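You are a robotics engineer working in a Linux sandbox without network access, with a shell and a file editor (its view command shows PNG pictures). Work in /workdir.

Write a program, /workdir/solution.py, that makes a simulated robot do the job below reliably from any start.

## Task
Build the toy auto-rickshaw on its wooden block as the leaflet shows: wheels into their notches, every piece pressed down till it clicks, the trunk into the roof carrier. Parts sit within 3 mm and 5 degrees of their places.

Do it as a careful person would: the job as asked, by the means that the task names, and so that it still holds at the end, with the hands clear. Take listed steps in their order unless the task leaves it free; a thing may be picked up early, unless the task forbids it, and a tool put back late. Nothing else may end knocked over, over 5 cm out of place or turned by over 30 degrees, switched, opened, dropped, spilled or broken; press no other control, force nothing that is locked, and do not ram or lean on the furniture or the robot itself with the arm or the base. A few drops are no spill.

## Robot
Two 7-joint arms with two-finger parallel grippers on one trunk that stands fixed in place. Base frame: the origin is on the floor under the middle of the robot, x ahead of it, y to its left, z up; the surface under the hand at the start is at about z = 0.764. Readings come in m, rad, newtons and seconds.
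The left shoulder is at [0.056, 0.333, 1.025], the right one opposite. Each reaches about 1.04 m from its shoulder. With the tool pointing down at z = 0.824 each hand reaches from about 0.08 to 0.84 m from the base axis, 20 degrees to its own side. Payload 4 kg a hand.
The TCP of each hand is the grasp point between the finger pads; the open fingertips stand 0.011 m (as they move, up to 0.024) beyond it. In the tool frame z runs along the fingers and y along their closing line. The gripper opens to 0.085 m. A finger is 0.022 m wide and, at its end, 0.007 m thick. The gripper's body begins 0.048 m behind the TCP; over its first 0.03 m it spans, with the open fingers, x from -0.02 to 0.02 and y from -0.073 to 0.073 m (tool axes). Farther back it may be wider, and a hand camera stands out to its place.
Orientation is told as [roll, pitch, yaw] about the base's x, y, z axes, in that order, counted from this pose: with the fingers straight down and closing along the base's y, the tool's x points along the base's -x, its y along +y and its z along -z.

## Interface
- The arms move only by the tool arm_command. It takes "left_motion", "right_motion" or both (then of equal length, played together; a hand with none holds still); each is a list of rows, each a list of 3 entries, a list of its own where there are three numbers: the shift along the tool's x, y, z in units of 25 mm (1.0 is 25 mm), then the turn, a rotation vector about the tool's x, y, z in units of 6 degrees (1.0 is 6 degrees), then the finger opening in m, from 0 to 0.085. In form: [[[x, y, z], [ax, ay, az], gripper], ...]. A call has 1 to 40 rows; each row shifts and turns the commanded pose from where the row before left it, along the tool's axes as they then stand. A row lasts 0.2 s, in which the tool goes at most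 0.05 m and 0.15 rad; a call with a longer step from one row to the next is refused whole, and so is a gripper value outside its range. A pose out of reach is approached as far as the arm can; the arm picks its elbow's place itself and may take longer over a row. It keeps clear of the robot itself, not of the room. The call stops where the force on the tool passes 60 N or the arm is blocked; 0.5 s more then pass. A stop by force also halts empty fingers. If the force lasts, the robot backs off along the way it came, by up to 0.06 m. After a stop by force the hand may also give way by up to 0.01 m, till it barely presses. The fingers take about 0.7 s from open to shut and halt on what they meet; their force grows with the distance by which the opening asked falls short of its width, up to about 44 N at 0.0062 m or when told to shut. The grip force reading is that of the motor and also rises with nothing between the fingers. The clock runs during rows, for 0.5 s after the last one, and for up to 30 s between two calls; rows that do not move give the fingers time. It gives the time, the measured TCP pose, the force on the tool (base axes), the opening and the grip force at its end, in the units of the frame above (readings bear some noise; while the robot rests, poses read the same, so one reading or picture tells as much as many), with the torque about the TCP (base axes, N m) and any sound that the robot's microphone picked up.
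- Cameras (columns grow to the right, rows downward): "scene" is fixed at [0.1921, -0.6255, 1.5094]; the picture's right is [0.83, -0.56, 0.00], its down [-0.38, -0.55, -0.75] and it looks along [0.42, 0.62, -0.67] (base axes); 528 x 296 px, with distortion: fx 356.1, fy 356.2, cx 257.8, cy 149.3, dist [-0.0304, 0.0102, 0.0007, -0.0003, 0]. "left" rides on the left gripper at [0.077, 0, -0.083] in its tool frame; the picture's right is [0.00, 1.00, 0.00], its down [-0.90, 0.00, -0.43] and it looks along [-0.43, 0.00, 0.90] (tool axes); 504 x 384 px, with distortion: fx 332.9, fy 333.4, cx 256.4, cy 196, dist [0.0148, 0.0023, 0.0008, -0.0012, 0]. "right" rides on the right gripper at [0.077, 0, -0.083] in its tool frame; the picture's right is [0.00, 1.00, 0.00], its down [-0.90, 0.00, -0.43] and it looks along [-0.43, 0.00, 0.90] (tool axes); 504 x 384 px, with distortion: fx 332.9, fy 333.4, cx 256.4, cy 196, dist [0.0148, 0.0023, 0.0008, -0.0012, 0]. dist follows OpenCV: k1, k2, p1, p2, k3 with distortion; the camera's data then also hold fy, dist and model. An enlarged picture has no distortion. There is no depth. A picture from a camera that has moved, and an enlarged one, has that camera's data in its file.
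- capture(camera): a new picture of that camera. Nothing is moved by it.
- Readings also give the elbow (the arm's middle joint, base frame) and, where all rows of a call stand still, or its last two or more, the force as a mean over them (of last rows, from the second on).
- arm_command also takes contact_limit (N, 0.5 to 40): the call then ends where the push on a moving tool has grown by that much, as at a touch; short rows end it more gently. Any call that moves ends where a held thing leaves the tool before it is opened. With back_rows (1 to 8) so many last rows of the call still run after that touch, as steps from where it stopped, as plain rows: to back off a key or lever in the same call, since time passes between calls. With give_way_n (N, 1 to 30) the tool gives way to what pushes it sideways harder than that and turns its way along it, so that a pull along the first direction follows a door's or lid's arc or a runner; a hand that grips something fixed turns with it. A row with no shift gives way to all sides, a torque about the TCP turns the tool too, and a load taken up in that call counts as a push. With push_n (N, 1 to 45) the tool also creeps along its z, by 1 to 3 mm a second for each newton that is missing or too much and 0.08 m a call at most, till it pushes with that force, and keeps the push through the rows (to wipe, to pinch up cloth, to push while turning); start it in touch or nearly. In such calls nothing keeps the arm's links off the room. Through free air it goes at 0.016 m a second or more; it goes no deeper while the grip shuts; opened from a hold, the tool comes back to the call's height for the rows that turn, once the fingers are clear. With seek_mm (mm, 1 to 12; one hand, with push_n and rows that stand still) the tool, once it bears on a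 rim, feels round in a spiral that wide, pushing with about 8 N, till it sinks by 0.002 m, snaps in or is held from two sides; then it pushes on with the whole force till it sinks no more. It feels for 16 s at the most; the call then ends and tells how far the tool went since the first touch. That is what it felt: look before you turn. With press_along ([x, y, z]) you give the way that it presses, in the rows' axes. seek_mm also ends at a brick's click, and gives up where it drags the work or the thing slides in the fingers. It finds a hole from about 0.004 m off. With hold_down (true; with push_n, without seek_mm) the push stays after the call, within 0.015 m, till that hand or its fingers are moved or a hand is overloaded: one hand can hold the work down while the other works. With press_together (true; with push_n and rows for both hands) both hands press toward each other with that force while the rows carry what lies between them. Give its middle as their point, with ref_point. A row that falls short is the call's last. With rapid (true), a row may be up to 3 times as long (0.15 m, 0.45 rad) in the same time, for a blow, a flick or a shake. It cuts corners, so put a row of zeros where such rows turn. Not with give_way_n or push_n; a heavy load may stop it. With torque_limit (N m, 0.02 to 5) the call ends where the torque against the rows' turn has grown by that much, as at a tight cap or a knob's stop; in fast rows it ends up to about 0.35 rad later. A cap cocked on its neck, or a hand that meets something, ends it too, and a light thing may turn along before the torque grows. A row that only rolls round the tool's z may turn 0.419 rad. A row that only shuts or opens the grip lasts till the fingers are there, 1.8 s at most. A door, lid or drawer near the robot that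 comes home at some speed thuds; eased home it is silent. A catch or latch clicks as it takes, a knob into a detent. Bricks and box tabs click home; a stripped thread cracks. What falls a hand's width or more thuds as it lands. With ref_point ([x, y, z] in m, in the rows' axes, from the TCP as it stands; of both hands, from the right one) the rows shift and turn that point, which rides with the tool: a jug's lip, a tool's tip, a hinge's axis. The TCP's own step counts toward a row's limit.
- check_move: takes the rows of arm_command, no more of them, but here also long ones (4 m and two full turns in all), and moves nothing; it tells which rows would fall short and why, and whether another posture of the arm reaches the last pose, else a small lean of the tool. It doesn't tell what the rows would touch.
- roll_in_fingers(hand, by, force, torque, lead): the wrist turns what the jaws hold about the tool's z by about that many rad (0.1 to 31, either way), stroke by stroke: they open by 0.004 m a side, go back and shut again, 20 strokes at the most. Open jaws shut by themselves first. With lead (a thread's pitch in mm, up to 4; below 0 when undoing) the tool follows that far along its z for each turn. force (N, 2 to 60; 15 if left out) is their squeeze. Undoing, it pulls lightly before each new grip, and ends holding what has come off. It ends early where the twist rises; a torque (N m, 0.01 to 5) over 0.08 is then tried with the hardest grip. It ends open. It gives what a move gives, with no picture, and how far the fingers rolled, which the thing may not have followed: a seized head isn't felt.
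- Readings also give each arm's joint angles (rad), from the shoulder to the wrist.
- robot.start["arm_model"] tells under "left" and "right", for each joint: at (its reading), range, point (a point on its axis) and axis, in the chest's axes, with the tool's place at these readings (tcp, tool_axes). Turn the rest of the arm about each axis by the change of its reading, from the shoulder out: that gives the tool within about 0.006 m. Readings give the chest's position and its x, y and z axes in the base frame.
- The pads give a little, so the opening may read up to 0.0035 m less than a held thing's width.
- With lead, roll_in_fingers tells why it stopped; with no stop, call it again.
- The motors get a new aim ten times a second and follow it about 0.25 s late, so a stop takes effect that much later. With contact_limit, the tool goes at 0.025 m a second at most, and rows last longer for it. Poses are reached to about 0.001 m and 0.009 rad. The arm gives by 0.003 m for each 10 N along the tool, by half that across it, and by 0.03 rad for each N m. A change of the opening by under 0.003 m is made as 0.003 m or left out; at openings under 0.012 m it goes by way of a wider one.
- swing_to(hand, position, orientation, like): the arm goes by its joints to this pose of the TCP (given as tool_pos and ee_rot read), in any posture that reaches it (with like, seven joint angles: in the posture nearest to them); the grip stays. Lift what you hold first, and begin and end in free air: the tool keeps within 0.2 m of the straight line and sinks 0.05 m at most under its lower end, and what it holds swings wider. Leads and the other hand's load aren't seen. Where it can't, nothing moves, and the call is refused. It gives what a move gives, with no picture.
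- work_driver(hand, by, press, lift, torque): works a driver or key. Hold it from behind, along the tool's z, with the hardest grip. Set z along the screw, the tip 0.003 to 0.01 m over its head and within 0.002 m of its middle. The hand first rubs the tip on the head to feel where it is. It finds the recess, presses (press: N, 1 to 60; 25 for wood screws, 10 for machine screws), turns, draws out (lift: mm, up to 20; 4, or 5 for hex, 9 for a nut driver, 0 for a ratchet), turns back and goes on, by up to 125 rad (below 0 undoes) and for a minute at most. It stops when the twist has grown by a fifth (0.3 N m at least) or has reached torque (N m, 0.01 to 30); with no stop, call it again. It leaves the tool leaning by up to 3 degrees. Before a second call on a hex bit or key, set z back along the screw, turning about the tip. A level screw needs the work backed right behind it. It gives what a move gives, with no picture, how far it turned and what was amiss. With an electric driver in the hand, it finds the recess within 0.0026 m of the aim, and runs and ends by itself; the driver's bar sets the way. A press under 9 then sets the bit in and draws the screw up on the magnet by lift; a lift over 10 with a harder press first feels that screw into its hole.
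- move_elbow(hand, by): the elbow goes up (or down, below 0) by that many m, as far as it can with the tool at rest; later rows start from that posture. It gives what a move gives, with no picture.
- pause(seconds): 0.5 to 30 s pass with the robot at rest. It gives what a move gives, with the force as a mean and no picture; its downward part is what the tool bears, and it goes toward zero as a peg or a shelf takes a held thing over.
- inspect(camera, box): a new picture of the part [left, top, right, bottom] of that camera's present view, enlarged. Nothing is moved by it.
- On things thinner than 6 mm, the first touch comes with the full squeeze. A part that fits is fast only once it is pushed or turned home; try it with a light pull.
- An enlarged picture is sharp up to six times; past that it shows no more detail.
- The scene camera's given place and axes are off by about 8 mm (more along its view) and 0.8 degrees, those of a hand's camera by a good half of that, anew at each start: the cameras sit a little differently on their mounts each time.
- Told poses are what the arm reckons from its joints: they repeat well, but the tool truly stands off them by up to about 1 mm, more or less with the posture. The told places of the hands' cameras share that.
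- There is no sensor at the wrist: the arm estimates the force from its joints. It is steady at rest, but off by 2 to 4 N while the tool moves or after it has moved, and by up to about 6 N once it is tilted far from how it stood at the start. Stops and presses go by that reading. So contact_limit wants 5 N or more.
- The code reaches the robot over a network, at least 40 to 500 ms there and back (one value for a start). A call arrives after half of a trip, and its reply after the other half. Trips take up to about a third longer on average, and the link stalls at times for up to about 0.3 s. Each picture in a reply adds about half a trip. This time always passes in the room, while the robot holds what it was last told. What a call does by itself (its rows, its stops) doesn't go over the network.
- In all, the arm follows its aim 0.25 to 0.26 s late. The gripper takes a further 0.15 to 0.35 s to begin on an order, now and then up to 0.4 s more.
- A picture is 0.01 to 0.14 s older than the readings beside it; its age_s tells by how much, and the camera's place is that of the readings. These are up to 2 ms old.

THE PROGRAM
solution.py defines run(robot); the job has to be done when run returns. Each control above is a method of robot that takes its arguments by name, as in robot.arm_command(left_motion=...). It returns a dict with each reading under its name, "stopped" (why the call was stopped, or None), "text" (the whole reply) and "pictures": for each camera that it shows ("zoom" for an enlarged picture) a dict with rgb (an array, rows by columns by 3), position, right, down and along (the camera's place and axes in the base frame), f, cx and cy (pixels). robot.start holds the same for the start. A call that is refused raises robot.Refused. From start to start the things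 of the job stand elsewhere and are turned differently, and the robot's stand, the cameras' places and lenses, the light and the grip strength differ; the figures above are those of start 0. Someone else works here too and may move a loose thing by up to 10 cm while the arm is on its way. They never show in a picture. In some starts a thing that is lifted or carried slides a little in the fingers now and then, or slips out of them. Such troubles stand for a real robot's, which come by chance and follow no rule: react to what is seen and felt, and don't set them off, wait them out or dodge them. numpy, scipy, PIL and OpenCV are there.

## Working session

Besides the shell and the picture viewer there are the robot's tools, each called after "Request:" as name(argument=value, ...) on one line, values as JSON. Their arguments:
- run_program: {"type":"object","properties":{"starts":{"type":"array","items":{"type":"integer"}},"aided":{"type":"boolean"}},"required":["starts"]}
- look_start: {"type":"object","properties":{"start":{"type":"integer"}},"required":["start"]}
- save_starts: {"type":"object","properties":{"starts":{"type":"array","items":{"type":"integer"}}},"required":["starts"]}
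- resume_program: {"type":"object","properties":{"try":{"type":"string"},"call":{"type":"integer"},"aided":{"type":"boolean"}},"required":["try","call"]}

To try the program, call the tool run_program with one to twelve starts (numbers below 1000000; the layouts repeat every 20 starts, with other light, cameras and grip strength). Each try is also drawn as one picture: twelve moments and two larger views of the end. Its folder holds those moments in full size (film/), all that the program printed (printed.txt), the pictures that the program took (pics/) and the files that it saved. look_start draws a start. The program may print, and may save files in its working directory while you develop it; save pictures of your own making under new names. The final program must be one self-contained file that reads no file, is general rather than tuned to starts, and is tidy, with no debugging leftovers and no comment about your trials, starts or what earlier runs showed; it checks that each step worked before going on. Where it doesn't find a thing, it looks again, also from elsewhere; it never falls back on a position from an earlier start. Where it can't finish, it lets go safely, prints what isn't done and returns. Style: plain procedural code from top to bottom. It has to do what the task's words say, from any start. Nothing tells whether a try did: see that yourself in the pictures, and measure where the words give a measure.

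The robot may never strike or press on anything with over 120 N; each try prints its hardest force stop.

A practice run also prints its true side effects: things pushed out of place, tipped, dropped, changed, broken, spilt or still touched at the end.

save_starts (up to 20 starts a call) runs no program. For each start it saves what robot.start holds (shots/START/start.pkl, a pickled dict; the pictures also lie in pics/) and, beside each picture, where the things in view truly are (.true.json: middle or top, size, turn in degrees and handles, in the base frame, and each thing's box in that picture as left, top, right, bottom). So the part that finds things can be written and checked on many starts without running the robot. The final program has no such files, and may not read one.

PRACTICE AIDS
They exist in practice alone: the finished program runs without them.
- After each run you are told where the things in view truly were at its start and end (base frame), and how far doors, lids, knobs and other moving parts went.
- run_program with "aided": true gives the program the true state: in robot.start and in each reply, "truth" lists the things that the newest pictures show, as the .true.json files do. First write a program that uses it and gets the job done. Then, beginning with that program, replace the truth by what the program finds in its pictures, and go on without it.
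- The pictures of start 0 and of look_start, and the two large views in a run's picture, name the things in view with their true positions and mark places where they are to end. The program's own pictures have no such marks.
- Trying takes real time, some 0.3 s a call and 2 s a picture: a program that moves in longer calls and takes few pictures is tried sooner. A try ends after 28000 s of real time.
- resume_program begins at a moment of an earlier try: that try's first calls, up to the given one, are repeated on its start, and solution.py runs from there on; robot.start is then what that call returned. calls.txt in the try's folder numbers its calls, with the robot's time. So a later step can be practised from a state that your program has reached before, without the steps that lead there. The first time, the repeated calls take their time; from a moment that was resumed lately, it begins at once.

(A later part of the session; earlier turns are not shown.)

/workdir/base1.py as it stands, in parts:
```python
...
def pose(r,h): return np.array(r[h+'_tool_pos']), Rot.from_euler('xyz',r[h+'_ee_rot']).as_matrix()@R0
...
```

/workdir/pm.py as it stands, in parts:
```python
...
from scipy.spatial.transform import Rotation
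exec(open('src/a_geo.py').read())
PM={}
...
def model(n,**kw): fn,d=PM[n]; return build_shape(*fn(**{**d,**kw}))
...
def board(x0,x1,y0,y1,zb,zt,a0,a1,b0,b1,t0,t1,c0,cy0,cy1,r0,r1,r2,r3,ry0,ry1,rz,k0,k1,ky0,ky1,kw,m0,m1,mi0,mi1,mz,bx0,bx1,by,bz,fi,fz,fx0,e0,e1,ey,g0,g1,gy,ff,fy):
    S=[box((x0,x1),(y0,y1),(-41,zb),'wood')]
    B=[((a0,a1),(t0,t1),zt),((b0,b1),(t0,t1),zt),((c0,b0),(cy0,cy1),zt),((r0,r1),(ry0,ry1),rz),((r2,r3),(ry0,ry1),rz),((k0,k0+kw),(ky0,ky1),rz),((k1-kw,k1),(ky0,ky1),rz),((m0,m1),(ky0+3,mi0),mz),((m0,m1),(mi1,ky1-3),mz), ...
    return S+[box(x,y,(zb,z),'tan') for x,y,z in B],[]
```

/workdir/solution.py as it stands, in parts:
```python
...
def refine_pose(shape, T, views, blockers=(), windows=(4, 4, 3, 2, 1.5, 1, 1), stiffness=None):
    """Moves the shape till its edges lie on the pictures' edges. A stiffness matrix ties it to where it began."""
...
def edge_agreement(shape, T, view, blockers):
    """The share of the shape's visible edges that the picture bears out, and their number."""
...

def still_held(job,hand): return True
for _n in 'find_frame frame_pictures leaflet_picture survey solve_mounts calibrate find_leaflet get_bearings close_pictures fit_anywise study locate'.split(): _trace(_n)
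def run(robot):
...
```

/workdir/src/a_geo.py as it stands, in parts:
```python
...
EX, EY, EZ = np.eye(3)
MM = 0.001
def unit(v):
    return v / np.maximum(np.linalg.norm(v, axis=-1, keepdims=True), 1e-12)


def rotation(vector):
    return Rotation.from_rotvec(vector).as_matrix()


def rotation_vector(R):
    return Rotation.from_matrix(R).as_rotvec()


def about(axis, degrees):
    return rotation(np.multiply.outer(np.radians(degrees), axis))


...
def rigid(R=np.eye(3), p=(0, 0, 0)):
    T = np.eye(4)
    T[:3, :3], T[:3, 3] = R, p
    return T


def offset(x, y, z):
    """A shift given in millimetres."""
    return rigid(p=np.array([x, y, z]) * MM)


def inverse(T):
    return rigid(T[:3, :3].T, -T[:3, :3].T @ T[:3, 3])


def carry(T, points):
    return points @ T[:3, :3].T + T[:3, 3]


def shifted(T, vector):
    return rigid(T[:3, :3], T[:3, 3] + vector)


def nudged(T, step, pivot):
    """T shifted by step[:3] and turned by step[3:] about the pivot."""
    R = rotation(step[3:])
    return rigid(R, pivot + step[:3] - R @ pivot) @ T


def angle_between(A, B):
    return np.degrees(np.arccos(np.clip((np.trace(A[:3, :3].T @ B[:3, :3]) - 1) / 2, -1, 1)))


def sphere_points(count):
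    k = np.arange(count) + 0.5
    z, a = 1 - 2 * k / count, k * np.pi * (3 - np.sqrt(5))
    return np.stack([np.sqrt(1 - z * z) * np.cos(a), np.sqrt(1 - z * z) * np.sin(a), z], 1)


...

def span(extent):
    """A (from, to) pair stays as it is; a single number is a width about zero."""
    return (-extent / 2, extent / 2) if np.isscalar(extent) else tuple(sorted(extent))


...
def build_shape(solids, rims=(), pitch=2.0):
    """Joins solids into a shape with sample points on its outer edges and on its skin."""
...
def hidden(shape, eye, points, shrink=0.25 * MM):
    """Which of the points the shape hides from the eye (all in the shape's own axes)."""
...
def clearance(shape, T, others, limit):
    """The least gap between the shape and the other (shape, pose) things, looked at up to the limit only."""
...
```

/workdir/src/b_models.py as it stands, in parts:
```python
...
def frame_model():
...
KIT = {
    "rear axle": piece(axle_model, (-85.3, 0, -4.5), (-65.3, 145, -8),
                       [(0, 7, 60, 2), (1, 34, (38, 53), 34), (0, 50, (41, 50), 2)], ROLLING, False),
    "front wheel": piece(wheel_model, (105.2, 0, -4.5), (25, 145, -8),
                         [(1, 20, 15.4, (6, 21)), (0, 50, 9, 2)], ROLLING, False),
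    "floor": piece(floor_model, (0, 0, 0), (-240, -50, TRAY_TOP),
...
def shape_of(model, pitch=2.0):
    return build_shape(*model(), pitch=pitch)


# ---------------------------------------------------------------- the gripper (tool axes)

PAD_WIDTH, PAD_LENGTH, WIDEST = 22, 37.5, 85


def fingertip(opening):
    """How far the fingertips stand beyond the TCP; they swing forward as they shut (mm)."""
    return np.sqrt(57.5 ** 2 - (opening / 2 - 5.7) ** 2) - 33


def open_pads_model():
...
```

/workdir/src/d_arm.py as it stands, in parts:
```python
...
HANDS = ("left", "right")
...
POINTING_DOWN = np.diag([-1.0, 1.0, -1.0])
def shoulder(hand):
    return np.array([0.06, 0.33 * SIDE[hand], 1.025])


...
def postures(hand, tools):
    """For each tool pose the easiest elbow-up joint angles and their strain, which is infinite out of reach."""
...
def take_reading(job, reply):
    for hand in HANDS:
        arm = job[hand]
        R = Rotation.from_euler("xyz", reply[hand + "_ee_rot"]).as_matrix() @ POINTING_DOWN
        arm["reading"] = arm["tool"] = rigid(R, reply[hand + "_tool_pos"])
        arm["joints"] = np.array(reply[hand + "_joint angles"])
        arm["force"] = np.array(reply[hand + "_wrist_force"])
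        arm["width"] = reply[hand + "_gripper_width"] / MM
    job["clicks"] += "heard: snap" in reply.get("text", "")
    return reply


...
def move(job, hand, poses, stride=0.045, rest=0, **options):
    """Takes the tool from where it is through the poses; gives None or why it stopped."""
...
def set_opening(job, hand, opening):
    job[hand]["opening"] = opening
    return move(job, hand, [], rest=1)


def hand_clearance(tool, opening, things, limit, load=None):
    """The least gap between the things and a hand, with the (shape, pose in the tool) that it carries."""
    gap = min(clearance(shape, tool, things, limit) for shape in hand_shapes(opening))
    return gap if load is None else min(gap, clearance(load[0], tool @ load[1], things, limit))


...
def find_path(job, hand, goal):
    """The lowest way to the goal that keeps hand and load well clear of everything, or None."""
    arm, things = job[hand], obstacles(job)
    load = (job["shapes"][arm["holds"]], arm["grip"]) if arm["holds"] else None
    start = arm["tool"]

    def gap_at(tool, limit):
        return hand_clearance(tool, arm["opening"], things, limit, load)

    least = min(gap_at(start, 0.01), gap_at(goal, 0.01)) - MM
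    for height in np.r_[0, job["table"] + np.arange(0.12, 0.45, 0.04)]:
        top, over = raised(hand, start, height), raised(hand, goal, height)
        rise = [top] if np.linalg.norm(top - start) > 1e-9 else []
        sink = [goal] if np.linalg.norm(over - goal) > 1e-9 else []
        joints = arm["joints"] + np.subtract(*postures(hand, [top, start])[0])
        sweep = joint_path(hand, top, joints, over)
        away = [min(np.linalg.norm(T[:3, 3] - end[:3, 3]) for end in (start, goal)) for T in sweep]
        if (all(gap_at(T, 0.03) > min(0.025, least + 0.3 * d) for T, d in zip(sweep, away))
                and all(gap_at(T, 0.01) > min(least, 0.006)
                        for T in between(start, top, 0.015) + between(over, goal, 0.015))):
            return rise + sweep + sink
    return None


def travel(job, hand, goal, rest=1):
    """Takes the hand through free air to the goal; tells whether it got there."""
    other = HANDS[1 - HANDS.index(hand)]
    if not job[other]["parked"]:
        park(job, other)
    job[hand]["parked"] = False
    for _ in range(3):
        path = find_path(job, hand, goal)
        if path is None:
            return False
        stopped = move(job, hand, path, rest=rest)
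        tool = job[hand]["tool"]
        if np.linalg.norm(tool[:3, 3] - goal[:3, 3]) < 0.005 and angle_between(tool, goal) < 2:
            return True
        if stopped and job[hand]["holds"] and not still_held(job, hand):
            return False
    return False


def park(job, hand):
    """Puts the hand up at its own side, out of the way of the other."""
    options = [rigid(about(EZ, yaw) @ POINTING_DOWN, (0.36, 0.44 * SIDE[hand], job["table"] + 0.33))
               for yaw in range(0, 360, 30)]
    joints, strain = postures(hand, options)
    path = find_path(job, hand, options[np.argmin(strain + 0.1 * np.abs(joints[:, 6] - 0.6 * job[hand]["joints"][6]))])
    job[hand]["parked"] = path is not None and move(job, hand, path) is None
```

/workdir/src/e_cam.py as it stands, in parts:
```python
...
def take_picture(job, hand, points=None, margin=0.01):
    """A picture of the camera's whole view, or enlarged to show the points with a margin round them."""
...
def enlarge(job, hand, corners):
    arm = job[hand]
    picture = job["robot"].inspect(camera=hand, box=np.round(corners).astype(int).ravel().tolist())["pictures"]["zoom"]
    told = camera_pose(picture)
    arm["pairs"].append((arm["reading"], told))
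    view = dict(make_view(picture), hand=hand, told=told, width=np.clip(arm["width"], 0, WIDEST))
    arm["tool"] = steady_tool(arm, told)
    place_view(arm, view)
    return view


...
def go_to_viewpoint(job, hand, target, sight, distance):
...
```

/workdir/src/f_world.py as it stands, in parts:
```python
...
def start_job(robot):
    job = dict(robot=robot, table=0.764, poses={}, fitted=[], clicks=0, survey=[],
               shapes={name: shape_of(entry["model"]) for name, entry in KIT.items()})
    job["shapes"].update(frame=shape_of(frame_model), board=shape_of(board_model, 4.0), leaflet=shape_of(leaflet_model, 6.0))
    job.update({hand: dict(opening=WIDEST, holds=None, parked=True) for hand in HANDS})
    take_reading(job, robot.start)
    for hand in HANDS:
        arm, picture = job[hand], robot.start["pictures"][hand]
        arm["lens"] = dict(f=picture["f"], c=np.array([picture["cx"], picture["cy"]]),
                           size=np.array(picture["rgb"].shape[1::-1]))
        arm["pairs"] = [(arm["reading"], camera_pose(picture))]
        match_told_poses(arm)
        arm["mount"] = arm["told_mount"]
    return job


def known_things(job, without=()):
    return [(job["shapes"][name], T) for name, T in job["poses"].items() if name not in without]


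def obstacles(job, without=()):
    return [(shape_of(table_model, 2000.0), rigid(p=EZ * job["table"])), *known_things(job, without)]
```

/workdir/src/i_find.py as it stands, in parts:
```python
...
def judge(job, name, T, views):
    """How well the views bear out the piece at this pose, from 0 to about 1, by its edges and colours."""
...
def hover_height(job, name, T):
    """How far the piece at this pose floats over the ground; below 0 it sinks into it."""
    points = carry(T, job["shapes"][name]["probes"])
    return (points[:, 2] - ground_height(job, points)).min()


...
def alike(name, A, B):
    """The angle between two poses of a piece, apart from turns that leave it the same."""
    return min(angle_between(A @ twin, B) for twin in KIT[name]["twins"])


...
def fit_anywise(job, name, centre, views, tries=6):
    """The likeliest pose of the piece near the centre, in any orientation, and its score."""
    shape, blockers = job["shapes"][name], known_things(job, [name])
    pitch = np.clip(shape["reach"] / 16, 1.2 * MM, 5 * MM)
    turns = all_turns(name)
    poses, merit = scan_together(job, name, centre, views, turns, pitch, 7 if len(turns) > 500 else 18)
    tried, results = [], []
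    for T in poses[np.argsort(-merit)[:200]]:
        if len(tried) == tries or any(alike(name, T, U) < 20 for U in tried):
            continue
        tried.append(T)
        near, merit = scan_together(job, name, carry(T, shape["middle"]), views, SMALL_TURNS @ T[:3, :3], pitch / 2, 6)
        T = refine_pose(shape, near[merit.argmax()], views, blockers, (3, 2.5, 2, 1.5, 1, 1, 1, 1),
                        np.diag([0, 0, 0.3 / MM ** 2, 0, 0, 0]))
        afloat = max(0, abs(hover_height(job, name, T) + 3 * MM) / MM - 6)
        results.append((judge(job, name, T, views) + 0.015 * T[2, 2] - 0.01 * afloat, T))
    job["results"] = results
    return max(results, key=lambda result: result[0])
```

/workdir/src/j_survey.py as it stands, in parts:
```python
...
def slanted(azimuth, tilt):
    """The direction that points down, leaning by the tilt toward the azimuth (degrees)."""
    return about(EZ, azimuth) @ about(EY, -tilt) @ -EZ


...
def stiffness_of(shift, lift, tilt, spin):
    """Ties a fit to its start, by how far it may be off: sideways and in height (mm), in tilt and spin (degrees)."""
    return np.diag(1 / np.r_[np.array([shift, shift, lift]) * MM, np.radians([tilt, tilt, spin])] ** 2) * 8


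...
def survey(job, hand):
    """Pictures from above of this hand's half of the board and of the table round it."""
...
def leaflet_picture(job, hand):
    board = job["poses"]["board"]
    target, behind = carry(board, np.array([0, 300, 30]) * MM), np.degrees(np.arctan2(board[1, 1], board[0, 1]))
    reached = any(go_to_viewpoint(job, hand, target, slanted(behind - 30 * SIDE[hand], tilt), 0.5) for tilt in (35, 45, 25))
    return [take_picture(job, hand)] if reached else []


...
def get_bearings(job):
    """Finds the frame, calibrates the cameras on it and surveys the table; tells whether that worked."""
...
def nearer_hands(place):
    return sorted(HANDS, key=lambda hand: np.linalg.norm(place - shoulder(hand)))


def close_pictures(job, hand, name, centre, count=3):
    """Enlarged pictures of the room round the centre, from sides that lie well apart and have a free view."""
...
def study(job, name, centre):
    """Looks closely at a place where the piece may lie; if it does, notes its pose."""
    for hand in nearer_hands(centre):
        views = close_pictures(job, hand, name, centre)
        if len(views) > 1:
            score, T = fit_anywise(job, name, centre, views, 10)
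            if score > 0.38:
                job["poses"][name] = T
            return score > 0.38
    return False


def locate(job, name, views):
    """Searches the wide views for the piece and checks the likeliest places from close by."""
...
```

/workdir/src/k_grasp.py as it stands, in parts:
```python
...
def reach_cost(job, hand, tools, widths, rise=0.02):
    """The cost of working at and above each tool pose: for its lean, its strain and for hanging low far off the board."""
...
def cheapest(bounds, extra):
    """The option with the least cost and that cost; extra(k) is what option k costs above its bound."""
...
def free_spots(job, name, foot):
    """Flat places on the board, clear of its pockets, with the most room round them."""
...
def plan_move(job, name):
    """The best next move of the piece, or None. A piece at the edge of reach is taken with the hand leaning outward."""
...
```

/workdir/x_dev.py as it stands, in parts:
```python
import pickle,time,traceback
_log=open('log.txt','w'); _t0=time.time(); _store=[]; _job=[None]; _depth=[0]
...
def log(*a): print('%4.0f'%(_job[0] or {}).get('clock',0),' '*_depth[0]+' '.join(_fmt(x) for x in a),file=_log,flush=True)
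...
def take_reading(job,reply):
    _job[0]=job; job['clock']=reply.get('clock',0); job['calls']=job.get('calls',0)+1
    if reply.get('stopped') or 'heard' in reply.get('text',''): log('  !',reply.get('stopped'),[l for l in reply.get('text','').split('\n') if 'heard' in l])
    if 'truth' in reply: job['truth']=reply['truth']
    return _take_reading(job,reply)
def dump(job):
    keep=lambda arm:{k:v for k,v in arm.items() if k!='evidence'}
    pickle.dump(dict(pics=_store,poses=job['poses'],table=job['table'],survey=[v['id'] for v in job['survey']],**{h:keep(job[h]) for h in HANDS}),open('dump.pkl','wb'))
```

```bash
cd /workdir && python - <<'EOF'
s=open('src/a_geo.py').read()
s=s.replace('''def span(extent):''','''def moved(body, shift):
    """The solid, shifted by a vector in metres."""
    planes = body["planes"] - np.outer(body["planes"][:, :3] @ shift, [0, 0, 0, 1])
    return dict(body, planes=planes, edges=body["edges"] + np.outer([1, 1, 0, 0], shift), corners=body["corners"] + shift,
                facets=body["facets"] + shift)


def span(extent):''')
s=s.replace('''def sphere_points(count):''','''def distance_between(A, B):
    return np.linalg.norm(A[:3, 3] - B[:3, 3])


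def sphere_points(count):''')
open('src/a_geo.py','w').write(s)
s=open('src/b_models.py').read()
s=s.replace('''    return build_shape(*model(), pitch=pitch)
''','''    return build_shape(*model(), pitch=pitch)


@functools.cache
def vehicle_shape(names):
    """The frame with the named pieces on it, as one shape."""
    solids, rims = frame_model()
    for name in names:
        shift, (bodies, openings) = KIT[name]["place"][:3, 3], KIT[name]["model"]()
        solids += [moved(body, shift) for body in bodies]
        rims += [[a + shift, b + shift, *normals] for a, b, *normals in openings]
    return build_shape(solids, rims)
''')
open('src/b_models.py','w').write(s)
s=open('src/d_arm.py').read()
s=s.replace('''    def gap_at(tool, limit):
        return hand_clearance(tool, arm["opening"], things, limit, load)
''','''    unseen = [(things[0][0], shifted(things[0][1], EZ * 0.04))]

    def gap_at(tool, limit, more=()):
        return hand_clearance(tool, max(arm["opening"], arm["width"]), [*things, *more], limit, load)
''')
s=s.replace("if (all(gap_at(T, 0.03) > min(0.025, least + 0.3 * d) for T, d in zip(sweep, away))","if (all(gap_at(T, 0.03, unseen * bool(d > 0.02)) > min(0.025, least + 0.3 * d) for T, d in zip(sweep, away))")
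s=s.replace('''    start = arm["tool"]

    unseen =''','''    start = arm["tool"]
    unseen =''')
s=s.replace("[min(np.linalg.norm(T[:3, 3] - end[:3, 3]) for end in (start, goal)) for T in sweep]","[min(distance_between(T, start), distance_between(T, goal)) for T in sweep]")
s=s.replace('''        stopped = move(job, hand, path, rest=rest)
        tool = job[hand]["tool"]
        if np.linalg.norm(tool[:3, 3] - goal[:3, 3]) < 0.005 and angle_between(tool, goal) < 2:
            return True
        if stopped and job[hand]["holds"] and not still_held(job, hand):
            return False
''','''        move(job, hand, path, rest=rest)
        if job[hand]["holds"] and not still_held(job[hand]):
            return False
        if distance_between(job[hand]["tool"], goal) < 0.005 and angle_between(job[hand]["tool"], goal) < 2:
            return True
''')
s=s.replace('''def hand_clearance(''','''def still_held(arm):
    return max(0.8, arm["held_width"] - 4.5) < arm["width"] < arm["held_width"] + 3


def hand_clearance(''')
s=s.replace('arm["width"] = reply[hand + "_gripper_width"] / MM','arm["width"] = np.clip(reply[hand + "_gripper_width"] / MM, 0, WIDEST)')
open('src/d_arm.py','w').write(s)
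s=open('src/e_cam.py').read()
s=s.replace('width=np.clip(arm["width"], 0, WIDEST))','width=arm["width"])')
open('src/e_cam.py','w').write(s)
s=open('src/i_find.py').read()
s=s.replace('''        afloat = max(0, abs(hover_height(job, name, T) + 3 * MM) / MM - 6)
        results.append((judge(job, name, T, views) + 0.015 * T[2, 2] - 0.01 * afloat, T))
    job["results"] = results
''','''        height = hover_height(job, name, T)
        gap = clearance(shape, T, known_things(job, [name, "board", "leaflet"]), 0.05)
        unlikely = max(0, min(height, gap) / MM - 3) + max(0, -height / MM - 9) + 5 * max(0, -gap / MM - 2)
        results.append((judge(job, name, T, views) + 0.015 * T[2, 2] - 0.01 * unlikely, T))
''')
open('src/i_find.py','w').write(s)
s=open('src/j_survey.py').read()
s+='''

def look_around(job, centre):
    """Wide pictures from three sides of the place where a piece was last seen."""
    hand, views = nearer_hands(centre)[0], []
    target = np.r_[centre[:2], job["table"]]
    outward = np.degrees(np.arctan2(*(target - shoulder(hand))[1::-1]))
    set_opening(job, hand, WIDEST)
    for azimuth, tilt in ((-60, 25), (0, 12), (60, 25), (0, 35)):
        if len(views) < 3 and go_to_viewpoint(job, hand, target, slanted(outward + azimuth, tilt), 0.36):
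            views.append(take_picture(job, hand))
    return views


def search(job, name):
    """Finds a piece whose place is not known: where it was last seen, then round there, then all over the table."""
    last = job["last_seen"].get(name)
    if last is not None and (study(job, name, last) or locate(job, name, look_around(job, last))):
        return True
    views = []
    for hand in HANDS:
        set_opening(job, hand, WIDEST)
        views += survey(job, hand) + leaflet_picture(job, hand)
    return locate(job, name, views)
'''
s=s.replace('''        views = close_pictures(job, hand, name, centre)
''','''        set_opening(job, hand, WIDEST)
        views = close_pictures(job, hand, name, centre)
''')
open('src/j_survey.py','w').write(s)
s=open('src/f_world.py').read()
s=s.replace("clicks=0, survey=[],","clicks=0, survey=[], last_seen={},")
s+='''

def forget(job, name, T):
    """Notes that the piece, last seen at this pose, has to be looked for."""
    job["poses"].pop(name, None)
    job["last_seen"][name] = carry(T, job["shapes"][name]["middle"])
'''
open('src/f_world.py','w').write(s)
s=open('src/d_arm.py').read()
s=s.replace('''    job[hand]["opening"] = opening
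    return move(job, hand, [], rest=1)
''','''    if job[hand]["opening"] != opening:
        job[hand]["opening"] = opening
        move(job, hand, [], rest=1)
''')
open('src/d_arm.py','w').write(s)
EOF
cat > src/l_work.py <<'EOF'
# ---------------------------------------------------------------- looking at the work

STAND_OFF, LOW_HOVER = 45, 0.012


def follow(job, name, T, views, nudges, stiffness):
    """Fits the piece from its expected pose and from nudged copies of that; gives the best score and pose."""
    shape, blockers = job["shapes"][name], known_things(job, [name])
    results = []
    for step in [np.zeros(6), *nudges]:
        U = refine_pose(shape, nudged(T, step, carry(T, shape["middle"])), views, blockers, (3, 2, 1.5, 1, 1, 0.7), stiffness)
        results.append((judge(job, name, U, views) - 0.03 * step.any(), U))
    return max(results, key=lambda result: result[0])


def picture_of(job, hand, name, T):
    return take_picture(job, hand, carry(T, job["shapes"][name]["hull"]), 0.012)


def track(job, hand, name):
    """Corrects the pose of a resting piece by a picture from close by; tells whether the piece is still there."""
    T = job["poses"][name]
    nudges = [np.r_[about(EZ, azimuth) @ EX * 0.005, 0, 0, 0] for azimuth in range(0, 360, 90)]
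    score, found = follow(job, name, T, [picture_of(job, hand, name, T)], nudges, stiffness_of(3, 0.2, 1, 5))
    if score > 0.4:
        job["poses"][name] = found
    else:
        forget(job, name, T)
    return score > 0.4


def check_grip(job, hand):
    """Sees how the piece sits in the fingers; tells whether it could be made out."""
    arm = job[hand]
    view = picture_of(job, hand, arm["holds"], arm["tool"] @ arm["grip"])
    T, (x, y, z) = arm["tool"] @ arm["grip"], arm["tool"][:3, :3].T
    nudges = [np.r_[shift * z, np.radians(turn) * y] for shift, turn in ((0.005, 0), (0, 8), (0, -8))]
    sight = unit(carry(T, job["shapes"][arm["holds"]]["middle"]) - view["T"][:3, 3])
    stiffness = stiffness_of(3, 3, 3, 3)
    stiffness[:3, :3] += np.outer(sight, sight) * 8 / (0.3 * MM) ** 2
    score, found = follow(job, arm["holds"], T, [view], nudges, stiffness)
    if score > 0.35:
        arm["grip"] = inverse(arm["tool"]) @ found
    return score > 0.35


def see_vehicle(job, hand, view):
    """The vehicle's pose as this hand's camera finds it, which takes in the small errors of the arm."""
    arm = job[hand]
    names = tuple(name for name in job["fitted"] if KIT[name]["clicks"])
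    blockers = known_things(job, ["frame", *names])
    if arm["holds"]:
        blockers.append((dict(job["shapes"][arm["holds"]], shrink=-MM), arm["tool"] @ arm["grip"]))
    shape, T = vehicle_shape(names), job["poses"]["frame"]
    found = refine_pose(shape, T, [view], blockers, (2.5, 2, 1.5, 1, 1, 0.7), stiffness_of(1, 0.2, 0.05, 0.3))
    share, count = edge_agreement(shape, found, view, blockers)
    return found if share > 0.35 and count > 40 else T


def misplacement(job, hand, name, home):
    """How far a piece that was let go sits from its place in the vehicle, in metres and degrees, and its pose."""
    job["poses"][name] = T = job["poses"]["frame"] @ home
    vehicle = see_vehicle(job, hand, take_picture(job, hand))
    view = picture_of(job, hand, name, T)
    score, found = follow(job, name, vehicle @ home, [view], [np.r_[EZ * up, 0, 0, 0] for up in (0.004, 0.008)],
                          stiffness_of(1, 3, 3, 3))
    if score < 0.3:
        return np.inf, np.inf, T
    return distance_between(found, vehicle @ home), alike(name, found, vehicle @ home), found


# ---------------------------------------------------------------- handling a piece

def lower(job, hand, depth, force, stride=1.5 * MM):
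    """Lowers the tool slowly by the depth or till it meets the force; tells whether it was stopped."""
    return move(job, hand, [shifted(job[hand]["tool"], -EZ * depth)], stride, rest=2, contact_limit=force) is not None


def ease_off(job, hand, free):
    """Raises the tool till it bears about as little as it did in free air."""
    for _ in range(3):
        push = job[hand]["force"][2] - free[2]
        if push > 4:
            move(job, hand, [shifted(job[hand]["tool"], EZ * push / 5 * MM)], rest=2)


def let_go(job, hand, opening):
    arm = job[hand]
    set_opening(job, hand, opening)
    arm["holds"] = None
    move(job, hand, [arm["tool"] @ offset(0, 0, -STAND_OFF)], 0.012, rest=2)


def pick_up(job, name, plan):
    """Takes the piece and lifts it; tells whether the hand holds it."""
    hand, arm, planned = plan["hand"], job[plan["hand"]], job["poses"][name]
    set_opening(job, hand, plan["come"])
    if not travel(job, hand, planned @ plan["lean"] @ plan["grasp"] @ offset(0, 0, -STAND_OFF), rest=2):
        return False
    if not track(job, hand, name):
        return False
    T = job["poses"][name]
    if distance_between(T, planned) > 0.005 or angle_between(T, planned) > 6:
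        return False
    goal = T @ plan["lean"] @ plan["grasp"]
    move(job, hand, [goal @ offset(0, 0, 10 - STAND_OFF), goal], 0.005, rest=2, contact_limit=10)
    arm["held_width"] = plan["width"]
    miss = inverse(arm["tool"]) @ goal
    if np.linalg.norm(miss[:3, 3]) < 0.003:
        set_opening(job, hand, 0)
    forget(job, name, T)
    if arm["opening"] or not still_held(arm):
        let_go(job, hand, plan["come"])
        return False
    arm["holds"] = name
    arm["grip"] = rigid(rotation(rotation_vector(miss[:3, :3]) * EY), miss[:3, 3] * [1, 0, 1]) @ inverse(plan["grasp"])
    move(job, hand, [shifted(arm["tool"], EZ * 0.018)], 0.005, rest=1)
    return True


def bring_over(job, hand, end):
    """Carries the held piece to a height over its end pose where it is clear of everything."""
    arm, things = job[hand], obstacles(job)
    load = job["shapes"][arm["holds"]], arm["grip"]
    tools = [shifted(end @ inverse(arm["grip"]), EZ * height) for height in np.arange(0.025, 0.13, 0.01)]
    tools = [tool for tool, strain in zip(tools, postures(hand, tools)[1]) if strain < np.inf]
    if not tools:
        return False
    goal = max(tools, key=lambda tool: hand_clearance(tool, arm["width"], things, 0.009, load))
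    return travel(job, hand, goal, rest=2)


def set_down(job, name, plan):
    """Stands the held piece on the board; tells whether it got there."""
    hand, arm = plan["hand"], job[plan["hand"]]
    if not bring_over(job, hand, plan["end"]):
        return False
    check_grip(job, hand)
    goal, free = plan["end"] @ inverse(arm["grip"]), arm["force"]
    move(job, hand, [rigid(goal[:3, :3], np.r_[goal[:2, 3], arm["tool"][2, 3]]), shifted(goal, EZ * 0.005)], 0.005, contact_limit=8)
    lower(job, hand, arm["tool"][2, 3] - goal[2, 3] + 0.002, 5, 0.7 * MM)
    ease_off(job, hand, free)
    job["poses"][name] = shifted(plan["end"], (arm["tool"][:3, 3] - goal[:3, 3]) * [1, 1, 0])
    let_go(job, hand, plan["go"])
    return True


def insert(job, name, plan):
    """Lowers the held piece into its place and pushes it home; tells whether it went in."""
    hand, arm = plan["hand"], job[plan["hand"]]
    home = inverse(job["poses"]["frame"]) @ plan["end"]
    if not bring_over(job, hand, plan["end"]):
        return False
    clicks = job["clicks"]
    for attempt in range(4):
        if not still_held(arm):
            return False
        check_grip(job, hand)
        goal = see_vehicle(job, hand, take_picture(job, hand)) @ home @ inverse(arm["grip"])
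        level = rigid(goal[:3, :3], np.r_[goal[:2, 3], arm["tool"][2, 3]])
        move(job, hand, [level, shifted(goal, EZ * LOW_HOVER)], 0.005, rest=2, contact_limit=8)
        if attempt == 0:
            continue
        free = arm["force"]
        lower(job, hand, arm["tool"][2, 3] - goal[2, 3] + 0.002, 8 if KIT[name]["clicks"] else 5)
        if KIT[name]["clicks"] and job["clicks"] == clicks:
            if arm["tool"][2, 3] - goal[2, 3] > 0.005:
                move(job, hand, [], rest=3, push_n=12, seek_mm=4, press_along=(-arm["tool"][2, :3]).tolist())
            else:
                lower(job, hand, 0.008, 20, MM)
        if job["clicks"] > clicks or arm["tool"][2, 3] - goal[2, 3] < (0.004 if KIT[name]["clicks"] else 0.002):
            ease_off(job, hand, free)
            let_go(job, hand, plan["go"])
            return True
        move(job, hand, [shifted(arm["tool"], EZ * 0.012)], 0.005, rest=2)
    return False


def press_poses(job, name, T):
    """Hands and tool poses with the shut fingertips on the piece's top, and the cost of each."""
    shape = job["shapes"][name]
    top = shape["skin"]["p"][shape["skin"]["n"][:, 2] > 0.95]
    top = top[~hidden(shape, EZ * 2.0, top)]
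    top = top[np.argsort(np.linalg.norm(top[:, :2], axis=1))[:400:4]]
    turns = about(EZ, np.arange(0, 360, 30)) @ T[:3, :3] @ POINTING_DOWN
    tools = np.array([rigid(R, point + EZ * fingertip(0) * MM) for point in carry(T, top) for R in turns])
    lever = np.repeat(np.linalg.norm(top[:, :2], axis=1), len(turns))
    return tools, np.array([lever / 0.004 + reach_cost(job, hand, tools, 0 * lever) for hand in HANDS])


def press_home(job, name, T):
    """Presses the piece, which sits in its socket, down with shut fingers; tells whether it clicked."""
    tools, bounds = press_poses(job, name, T)
    others, itself = obstacles(job, [name]), [(job["shapes"][name], T)]

    def tightness(k):
        tool = tools[k % len(tools)]
        gap = min(hand_clearance(shifted(tool, EZ * up), 0, others, 4 * MM) for up in (-0.003, 0.01))
        return 3 * MM / gap if gap > MM and hand_clearance(shifted(tool, EZ * 3 * MM), 0, itself, 3 * MM) > 2 * MM else np.inf

    k, _ = cheapest(bounds.ravel(), tightness)
    if k is None:
        return False
    hand, goal, clicks = HANDS[k // len(tools)], tools[k % len(tools)], job["clicks"]
    set_opening(job, hand, 0)
    if not travel(job, hand, shifted(goal, EZ * 0.03), rest=2):
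        return False
    move(job, hand, [shifted(goal, EZ * 0.005)], 0.005, rest=2, contact_limit=8)
    for depth, force in ((0.014, 15), (0.008, 15)):
        if job["clicks"] == clicks:
            lower(job, hand, depth, force, MM)
    move(job, hand, [shifted(goal, EZ * 0.04)], 0.01, rest=2)
    return job["clicks"] > clicks


def put_aside(job, hand):
    """Frees the hand: a piece that it still holds is lowered onto a free part of the board."""
    arm, name = job[hand], job[hand]["holds"]
    shape, T = job["shapes"][name], arm["tool"] @ arm["grip"]
    if arm["width"] > 0.8:
        bottom = carry(T, shape["hull"])[:, 2].min()
        base = np.r_[carry(T, shape["middle"])[:2], bottom]
        for spot in free_spots(job, name, min(shape["reach"], 0.04)):
            if bring_over(job, hand, shifted(T, spot - base)):
                lower(job, hand, 0.13, 6, 3 * MM)
                break
    forget(job, name, arm["tool"] @ arm["grip"])
    let_go(job, hand, min(WIDEST, max(arm["width"], arm["held_width"]) + 12))


def fit_piece(job, name):
    """Brings the piece to its place, finding it anew as often as it gets away; tells whether it sits there."""
    for _ in range(12):
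        if name not in job["poses"] and not search(job, name):
            return False
        plan = plan_move(job, name)
        if plan is None:
            forget(job, name, job["poses"][name])
            continue
        if not pick_up(job, name, plan):
            continue
        hand, clicks = plan["hand"], job["clicks"]
        if not (set_down if plan["stop"] else insert)(job, name, plan):
            put_aside(job, hand)
        elif not plan["stop"]:
            home = inverse(job["poses"]["frame"]) @ plan["end"]
            distance, angle, T = misplacement(job, hand, name, home)
            if not KIT[name]["clicks"]:
                done = distance < 0.0025 and angle < 4
            else:
                done = job["clicks"] > clicks or (distance < 0.008 and press_home(job, name, T))
            if done:
                job["poses"][name] = plan["end"]
                job["fitted"].append(name)
                return True
            forget(job, name, T)
    return False
EOF
cat > src/m_run.py <<'EOF'
# ---------------------------------------------------------------- the job

STEPS = [("rear axle", "front wheel"), ("floor", "mudguard"), ("driver seat", "passenger seat", "headlamp"), ("handlebar",),
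         ("rear shell", "cowl"), ("windscreen",), ("right door", "left door"), ("canopy",), ("roof carrier", "trunk")]


def build(job):
    if not get_bearings(job):
        return
    for name in KIT:
        if name not in job["poses"]:
            locate(job, name, job["survey"])
    for name in itertools.chain(*STEPS):
        if not fit_piece(job, name):
            return


def run(robot):
    job = start_job(robot)
    build(job)
    for hand in HANDS:
        park(job, hand)
    missing = [name for name in KIT if name not in job["fitted"]]
    print("Not fitted: " + ", ".join(missing) if missing else "The rickshaw is built.")
EOF
python - <<'EOF'
s=open('/workdir/x_dev.py').read()
s=s.replace("def still_held(job,hand): return True\n","")
s=s.replace("if reply.get('stopped') or 'heard' in reply.get('text',''): log('  !',reply.get('stopped'),[l for l in reply.get('text','').split('\\n') if 'heard' in l])",
"job['text']=reply.get('text','')\n    if reply.get('stopped') or 'heard' in job['text']: log('  !',str(reply.get('stopped') or '')[:130],*[l for l in job['text'].split('\\n') if 'heard' in l])")
s=s.replace("survey=[v['id']","fitted=job['fitted'],survey=[v['id']")
s+='''
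def _d(A,B):
    D=inverse(A)@B; return '(%.1f %.1f %.1f|%.1f %.1f %.1f)'%(*D[:3,3]*1000,*np.degrees(rotation_vector(D[:3,:3])))
def _wrap(name):
    def deco(w):
        f=globals()[name]; globals()[name]=lambda *a,**k: w(f,*a,**k)
    return deco
def _short(name):
    @_wrap(name)
    def _(f,job,*a):
        _depth[0]+=1
        try: r=f(job,*a)
        finally: _depth[0]-=1
        log(name,a[0] if a else '','->',r); return r
@_wrap('follow')
def _(f,job,name,T,views,*a):
    r=f(job,name,T,views,*a); log('follow',sys._getframe(2).f_code.co_name,*views,'%.2f'%r[0],_d(T,r[1])); return r
@_wrap('see_vehicle')
def _(f,job,hand,view):
    r=f(job,hand,view); log('vehicle',view,'UNSEEN' if r is job['poses']['frame'] else _d(job['poses']['frame'],r)); return r
@_wrap('plan_move')
def _(f,job,name):
    t=time.process_time(); p=f(job,name); tl=lambda T:np.degrees(np.arccos(-T[2,2]))
    if p is None: log('PLAN',name,job['poses'][name],'NONE'); return p
    T=job['poses'][name]; tip=carry(p['grasp'],EZ*fingertip(p['width'])*MM)/MM
    log('PLAN',name,T,'%s w%.0f come%.0f go%.0f tilt %.0f>%.0f tip(%.0f %.0f %.0f) lean%.0f'%(p['hand'][0],p['width'],p['come'],p['go'],tl(T@p['lean']@p['grasp']),tl(p['end']@p['grasp']),*tip,angle_between(p['lean'],np.eye(4))),*(['STOP',p['end']] if p['stop'] else []),'%.0fs'%(time.process_time()-t)); return p
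@_wrap('move')
def _(f,job,hand,poses,*a,**k):
    arm=job[hand]; r=f(job,hand,poses,*a,**k); who=sys._getframe(2).f_code.co_name
    if who in('lower','ease_off') or 'push_n' in k or (r and who!='travel'):
        held=inverse(job['poses']['frame'])@arm['tool']@(arm['grip'] if arm['holds'] else offset(0,0,fingertip(0)))
        if arm['holds']: held=shifted(held,-KIT[arm['holds']]['place'][:3,3])
        log(who,{a:b for a,b in k.items() if a in('contact_limit','push_n')},'at',np.round(held[:3,3]*1000,1),'F',np.round(arm['force'],1),'w%.1f'%arm['width'],job['text'][:330].replace('\\n',' ') if 'push_n' in k else '')
    return r
_find_path=find_path
def find_path(job,hand,goal):
    r=_find_path(job,hand,goal)
    if r is None: log('NOPATH',hand,job[hand]['tool'],goal)
    return r
for _n in 'get_bearings locate search pick_up insert set_down press_home put_aside fit_piece'.split(): _short(_n)
@_wrap('study')
def _(f,job,name,centre):
    n=len(_store); r=f(job,name,centre); log('study',name,'v%d..'%n,r,job.get('score'),job['poses'].get(name)); return r
@_wrap('fit_anywise')
def _(f,job,*a):
    r=f(job,*a); job['score']=r[0]; return r
@_wrap('build')
def _(f,job):
    try: f(job)
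    except Exception: log('CRASH'); traceback.print_exc(file=_log); _log.flush()
    log('END fitted',len(job['fitted']),'calls',job['calls'],'pics',len(_store),'real %.0f'%(time.time()-_t0)); dump(job)
'''
s=s.replace("import pickle,time,traceback","import pickle,time,traceback,sys")
open('/workdir/x_dev.py','w').write(s)
EOF
./build.sh x_dev.py && python -c "import ast;ast.parse(open('solution.py').read())" && python -m pyflakes solution.py 2>/dev/null | head; cd /tmp && python -c "
exec(open('/workdir/solution.py').read())
import time;t=time.time();s=vehicle_shape(tuple(n for n in KIT if KIT[n]['clicks']));print(time.time()-t,len(s['planes']),len(s['edge']['p']))"
```

```text
1.8404951095581055 658 9396
```

Request:
run_program(starts=[73,62,67,60])

```text
start 73: the program ran to its end; ended at 1170 s after 525 calls; force stops 0; side effects: none; picture: runs/016_start73/film.png
truly, at the start (base frame, m): rear axle middle [0.735, 0.121, 0.797], turned -90.0 degrees; front wheel middle [0.679, 0.034, 0.797], turned -75.0 degrees; toy trunk middle [0.604, -0.375, 0.782], turned -173.0 degrees; toy floor middle [0.54, 0.33, 0.798], turned -90.0 degrees; front mudguard middle [0.735, 0.22, 0.794], turned -90.0 degrees; toy headlamp middle [0.655, 0.239, 0.789], turned -90.0 degrees; passenger seat middle [0.655, 0.432, 0.804], turned -90.0 degrees; driver seat middle [0.655, 0.35, 0.788], turned -90.0 degrees; toy handlebar middle [0.655, 0.295, 0.806], turned -90.0 degrees; front cowl middle [0.715, -0.225, 0.801], turned -90.0 degrees; toy windscreen middle [0.715, -0.175, 0.796], turned -90.0 degrees; rear shell middle [0.715, -0.309, 0.821], turned -90.0 degrees; grille door middle [0.76, 0.41, 0.817], turned -90.0 degrees; grille door middle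 [0.72, 0.41, 0.817], turned -90.0 degrees; toy canopy middle [0.54, -0.223, 0.792], turned -90.0 degrees; roof carrier middle [0.715, -0.075, 0.783], turned -90.0 degrees
truly, at the end (base frame, m): rear axle middle [0.596, 0.154, 0.8], turned -91.0 degrees; front wheel middle [0.592, -0.036, 0.8], turned -91.0 degrees; toy trunk middle [0.602, -0.387, 0.777], turned -180.0 degrees; toy floor middle [0.594, 0.104, 0.824], turned -91.0 degrees; front mudguard middle [0.592, -0.027, 0.82], turned -91.0 degrees; toy headlamp middle [0.662, 0.253, 0.789], turned -91.0 degrees; passenger seat middle [0.666, 0.445, 0.804], turned -91.0 degrees; driver seat middle [0.594, 0.366, 0.795], turned 89.0 degrees; toy handlebar middle [0.69, 0.308, 0.797], turned -91.0 degrees; front cowl middle [0.712, -0.213, 0.801], turned -91.0 degrees; toy windscreen middle [0.713, -0.163, 0.796], turned -91.0 degrees; rear shell middle [0.711, -0.296, 0.821], turned -91.0 degrees; grille door middle [0.783, 0.421, 0.816], turned -91.0 degrees; grille door middle [0.743, 0.422, 0.816], turned -91.0 degrees; toy canopy middle [0.537, -0.207, 0.792], turned -91.0 degrees; roof carrier middle [0.715, -0.063, 0.783], turned -91.0 degrees
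Not fitted: headlamp, driver seat, passenger seat, handlebar, rear shell, cowl, windscreen, right door, left door, canopy, roof carrier, trunk

start 62: the program ran to its end; ended at 1843 s after 889 calls; force stops 0; side effects: none; picture: runs/016_start62/film.png
truly, at the start (base frame, m): rear axle middle [0.735, 0.121, 0.797], turned -90.0 degrees; front wheel middle [0.698, 0.184, 0.797], turned -22.0 degrees; toy trunk middle [0.635, -0.32, 0.793], turned -90.0 degrees; toy floor middle [0.54, 0.33, 0.798], turned -90.0 degrees; front mudguard middle [0.436, 0.014, 0.782], turned -83.0 degrees; toy headlamp middle [0.655, 0.239, 0.789], turned -90.0 degrees; passenger seat middle [0.655, 0.432, 0.804], turned -90.0 degrees; driver seat middle [0.655, 0.35, 0.788], turned -90.0 degrees; toy handlebar middle [0.655, 0.295, 0.806], turned -90.0 degrees; front cowl middle [0.715, -0.225, 0.801], turned -90.0 degrees; toy windscreen middle [0.715, -0.175, 0.796], turned -90.0 degrees; rear shell middle [0.715, -0.309, 0.821], turned -90.0 degrees; grille door middle [0.76, 0.41, 0.817], turned -90.0 degrees; grille door middle [0.72, 0.41, 0.817], turned -90.0 degrees; toy canopy middle [0.54, -0.223, 0.792], turned -90.0 degrees; roof carrier middle [0.763, -0.062, 0.783], turned 167.0 degrees
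truly, at the end (base frame, m): rear axle middle [0.591, 0.14, 0.8], turned -90.0 degrees; front wheel middle [0.59, -0.05, 0.8], turned -90.0 degrees; toy trunk middle [0.635, -0.319, 0.793], turned -90.0 degrees; toy floor middle [0.59, 0.09, 0.824], turned -90.0 degrees; front mudguard middle [0.59, -0.041, 0.82], turned -90.0 degrees; toy headlamp middle [0.59, -0.044, 0.85], turned -90.0 degrees; passenger seat middle [0.59, 0.133, 0.84], turned -90.0 degrees; driver seat middle [0.59, 0.048, 0.824], turned -90.0 degrees; toy handlebar middle [0.59, 0.025, 0.841], turned -90.0 degrees; front cowl middle [0.715, -0.224, 0.801], turned -90.0 degrees; toy windscreen middle [0.715, -0.174, 0.796], turned -90.0 degrees; rear shell middle [0.59, 0.146, 0.857], turned -90.0 degrees; grille door middle [0.762, 0.41, 0.817], turned -90.0 degrees; grille door middle [0.722, 0.411, 0.817], turned -90.0 degrees; toy canopy middle [0.54, -0.221, 0.792], turned -90.0 degrees; roof carrier middle [0.764, -0.062, 0.783], turned 167.0 degrees
Not fitted: rear shell, cowl, windscreen, right door, left door, canopy, roof carrier, trunk

start 67: the program ran to its end; ended at 1626 s after 726 calls; force stops 0; side effects: none; picture: runs/016_start67/film.png
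truly, at the start (base frame, m): rear axle middle [0.685, 0.021, 0.797], turned -90.0 degrees; front wheel middle [0.62, -0.049, 0.797], turned -131.0 degrees; toy trunk middle [0.585, -0.42, 0.793], turned -90.0 degrees; toy floor middle [0.49, 0.23, 0.798], turned -90.0 degrees; front mudguard middle [0.676, 0.094, 0.793], turned 34.0 degrees; toy headlamp middle [0.605, 0.139, 0.789], turned -90.0 degrees; passenger seat middle [0.605, 0.332, 0.804], turned -90.0 degrees; driver seat middle [0.765, 0.289, 0.78], turned 0.0 degrees; toy handlebar middle [0.605, 0.195, 0.806], turned -90.0 degrees; front cowl middle [0.665, -0.325, 0.801], turned -90.0 degrees; toy windscreen middle [0.665, -0.275, 0.796], turned -90.0 degrees; rear shell middle [0.665, -0.409, 0.821], turned -90.0 degrees; grille door middle [0.71, 0.31, 0.817], turned -90.0 degrees; grille door middle [0.67, 0.31, 0.817], turned -90.0 degrees; toy canopy middle [0.49, -0.323, 0.792], turned -90.0 degrees; roof carrier middle [0.665, -0.175, 0.783], turned -90.0 degrees
truly, at the end (base frame, m): rear axle middle [0.54, 0.043, 0.8], turned -89.0 degrees; front wheel middle [0.542, -0.147, 0.8], turned -89.0 degrees; toy trunk middle [0.585, -0.417, 0.793], turned -90.0 degrees; toy floor middle [0.541, -0.007, 0.824], turned -89.0 degrees; front mudguard middle [0.542, -0.138, 0.82], turned -89.0 degrees; toy headlamp middle [0.607, 0.142, 0.789], turned -90.0 degrees; passenger seat middle [0.54, 0.036, 0.841], turned -89.0 degrees; driver seat middle [0.541, -0.049, 0.824], turned -89.0 degrees; toy handlebar middle [0.607, 0.198, 0.806], turned -90.0 degrees; front cowl middle [0.665, -0.322, 0.801], turned -90.0 degrees; toy windscreen middle [0.666, -0.272, 0.796], turned -90.0 degrees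; rear shell middle [0.665, -0.406, 0.821], turned -90.0 degrees; grille door middle [0.712, 0.313, 0.817], turned -90.0 degrees; grille door middle [0.672, 0.313, 0.817], turned -90.0 degrees; toy canopy middle [0.491, -0.319, 0.792], turned -90.0 degrees; roof carrier middle [0.666, -0.172, 0.783], turned -90.0 degrees
solution.py:2020: UserWarning: Gimbal lock detected. Setting third angle to zero since it is not possible to uniquely determine all angles.
  def log(*a): print('%4.0f'%(_job[0] or {}).get('clock',0),' '*_depth[0]+' '.join(_fmt(x) for x in a),file=_log,flush=True)
Not fitted: headlamp, passenger seat, handlebar, rear shell, cowl, windscreen, right door, left door, canopy, roof carrier, trunk

start 60: the program ran to its end; ended at 1255 s after 566 calls; force stops 0; side effects: none; picture: runs/016_start60/film.png
truly, at the start (base frame, m): rear axle middle [0.685, 0.071, 0.797], turned -90.0 degrees; front wheel middle [0.624, -0.064, 0.797], turned -4.0 degrees; toy trunk middle [0.585, -0.37, 0.793], turned -90.0 degrees; toy floor middle [0.49, 0.28, 0.798], turned -90.0 degrees; front mudguard middle [0.402, 0.128, 0.783], turned 154.0 degrees; toy headlamp middle [0.605, 0.189, 0.789], turned -90.0 degrees; passenger seat middle [0.596, 0.456, 0.789], turned 85.0 degrees; driver seat middle [0.761, 0.44, 0.78], turned 49.0 degrees; toy handlebar middle [0.605, 0.245, 0.806], turned -90.0 degrees; front cowl middle [0.788, -0.264, 0.772], turned 14.0 degrees; toy windscreen middle [0.665, -0.225, 0.796], turned -90.0 degrees; rear shell middle [0.665, -0.359, 0.821], turned -90.0 degrees; grille door middle [0.71, 0.36, 0.817], turned -90.0 degrees; grille door middle [0.67, 0.36, 0.817], turned -90.0 degrees; toy canopy middle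 [0.49, -0.273, 0.792], turned -90.0 degrees; roof carrier middle [0.732, -0.109, 0.783], turned 156.0 degrees
truly, at the end (base frame, m): rear axle middle [0.543, 0.091, 0.8], turned -90.0 degrees; front wheel middle [0.541, -0.099, 0.8], turned 90.0 degrees; toy trunk middle [0.585, -0.368, 0.793], turned -90.0 degrees; toy floor middle [0.542, 0.041, 0.824], turned -90.0 degrees; front mudguard middle [0.541, -0.09, 0.82], turned -90.0 degrees; toy headlamp middle [0.541, -0.092, 0.85], turned -90.0 degrees; passenger seat middle [0.542, 0.084, 0.84], turned -90.0 degrees; driver seat middle [0.542, -0.001, 0.824], turned 90.0 degrees; toy handlebar middle [0.541, -0.024, 0.841], turned -90.0 degrees; front cowl middle [0.541, -0.04, 0.836], turned -91.0 degrees; toy windscreen middle [0.541, -0.04, 0.881], turned -90.0 degrees; rear shell middle [0.542, 0.098, 0.856], turned -90.0 degrees; grille door middle [0.711, 0.362, 0.817], turned -90.0 degrees; grille door middle [0.423, 0.337, 0.78], turned 89.0 degrees; toy canopy middle [0.49, -0.271, 0.792], turned -90.0 degrees; roof carrier middle [0.733, -0.107, 0.783], turned 156.0 degrees
Not fitted: right door, left door, canopy, roof carrier, trunk
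```

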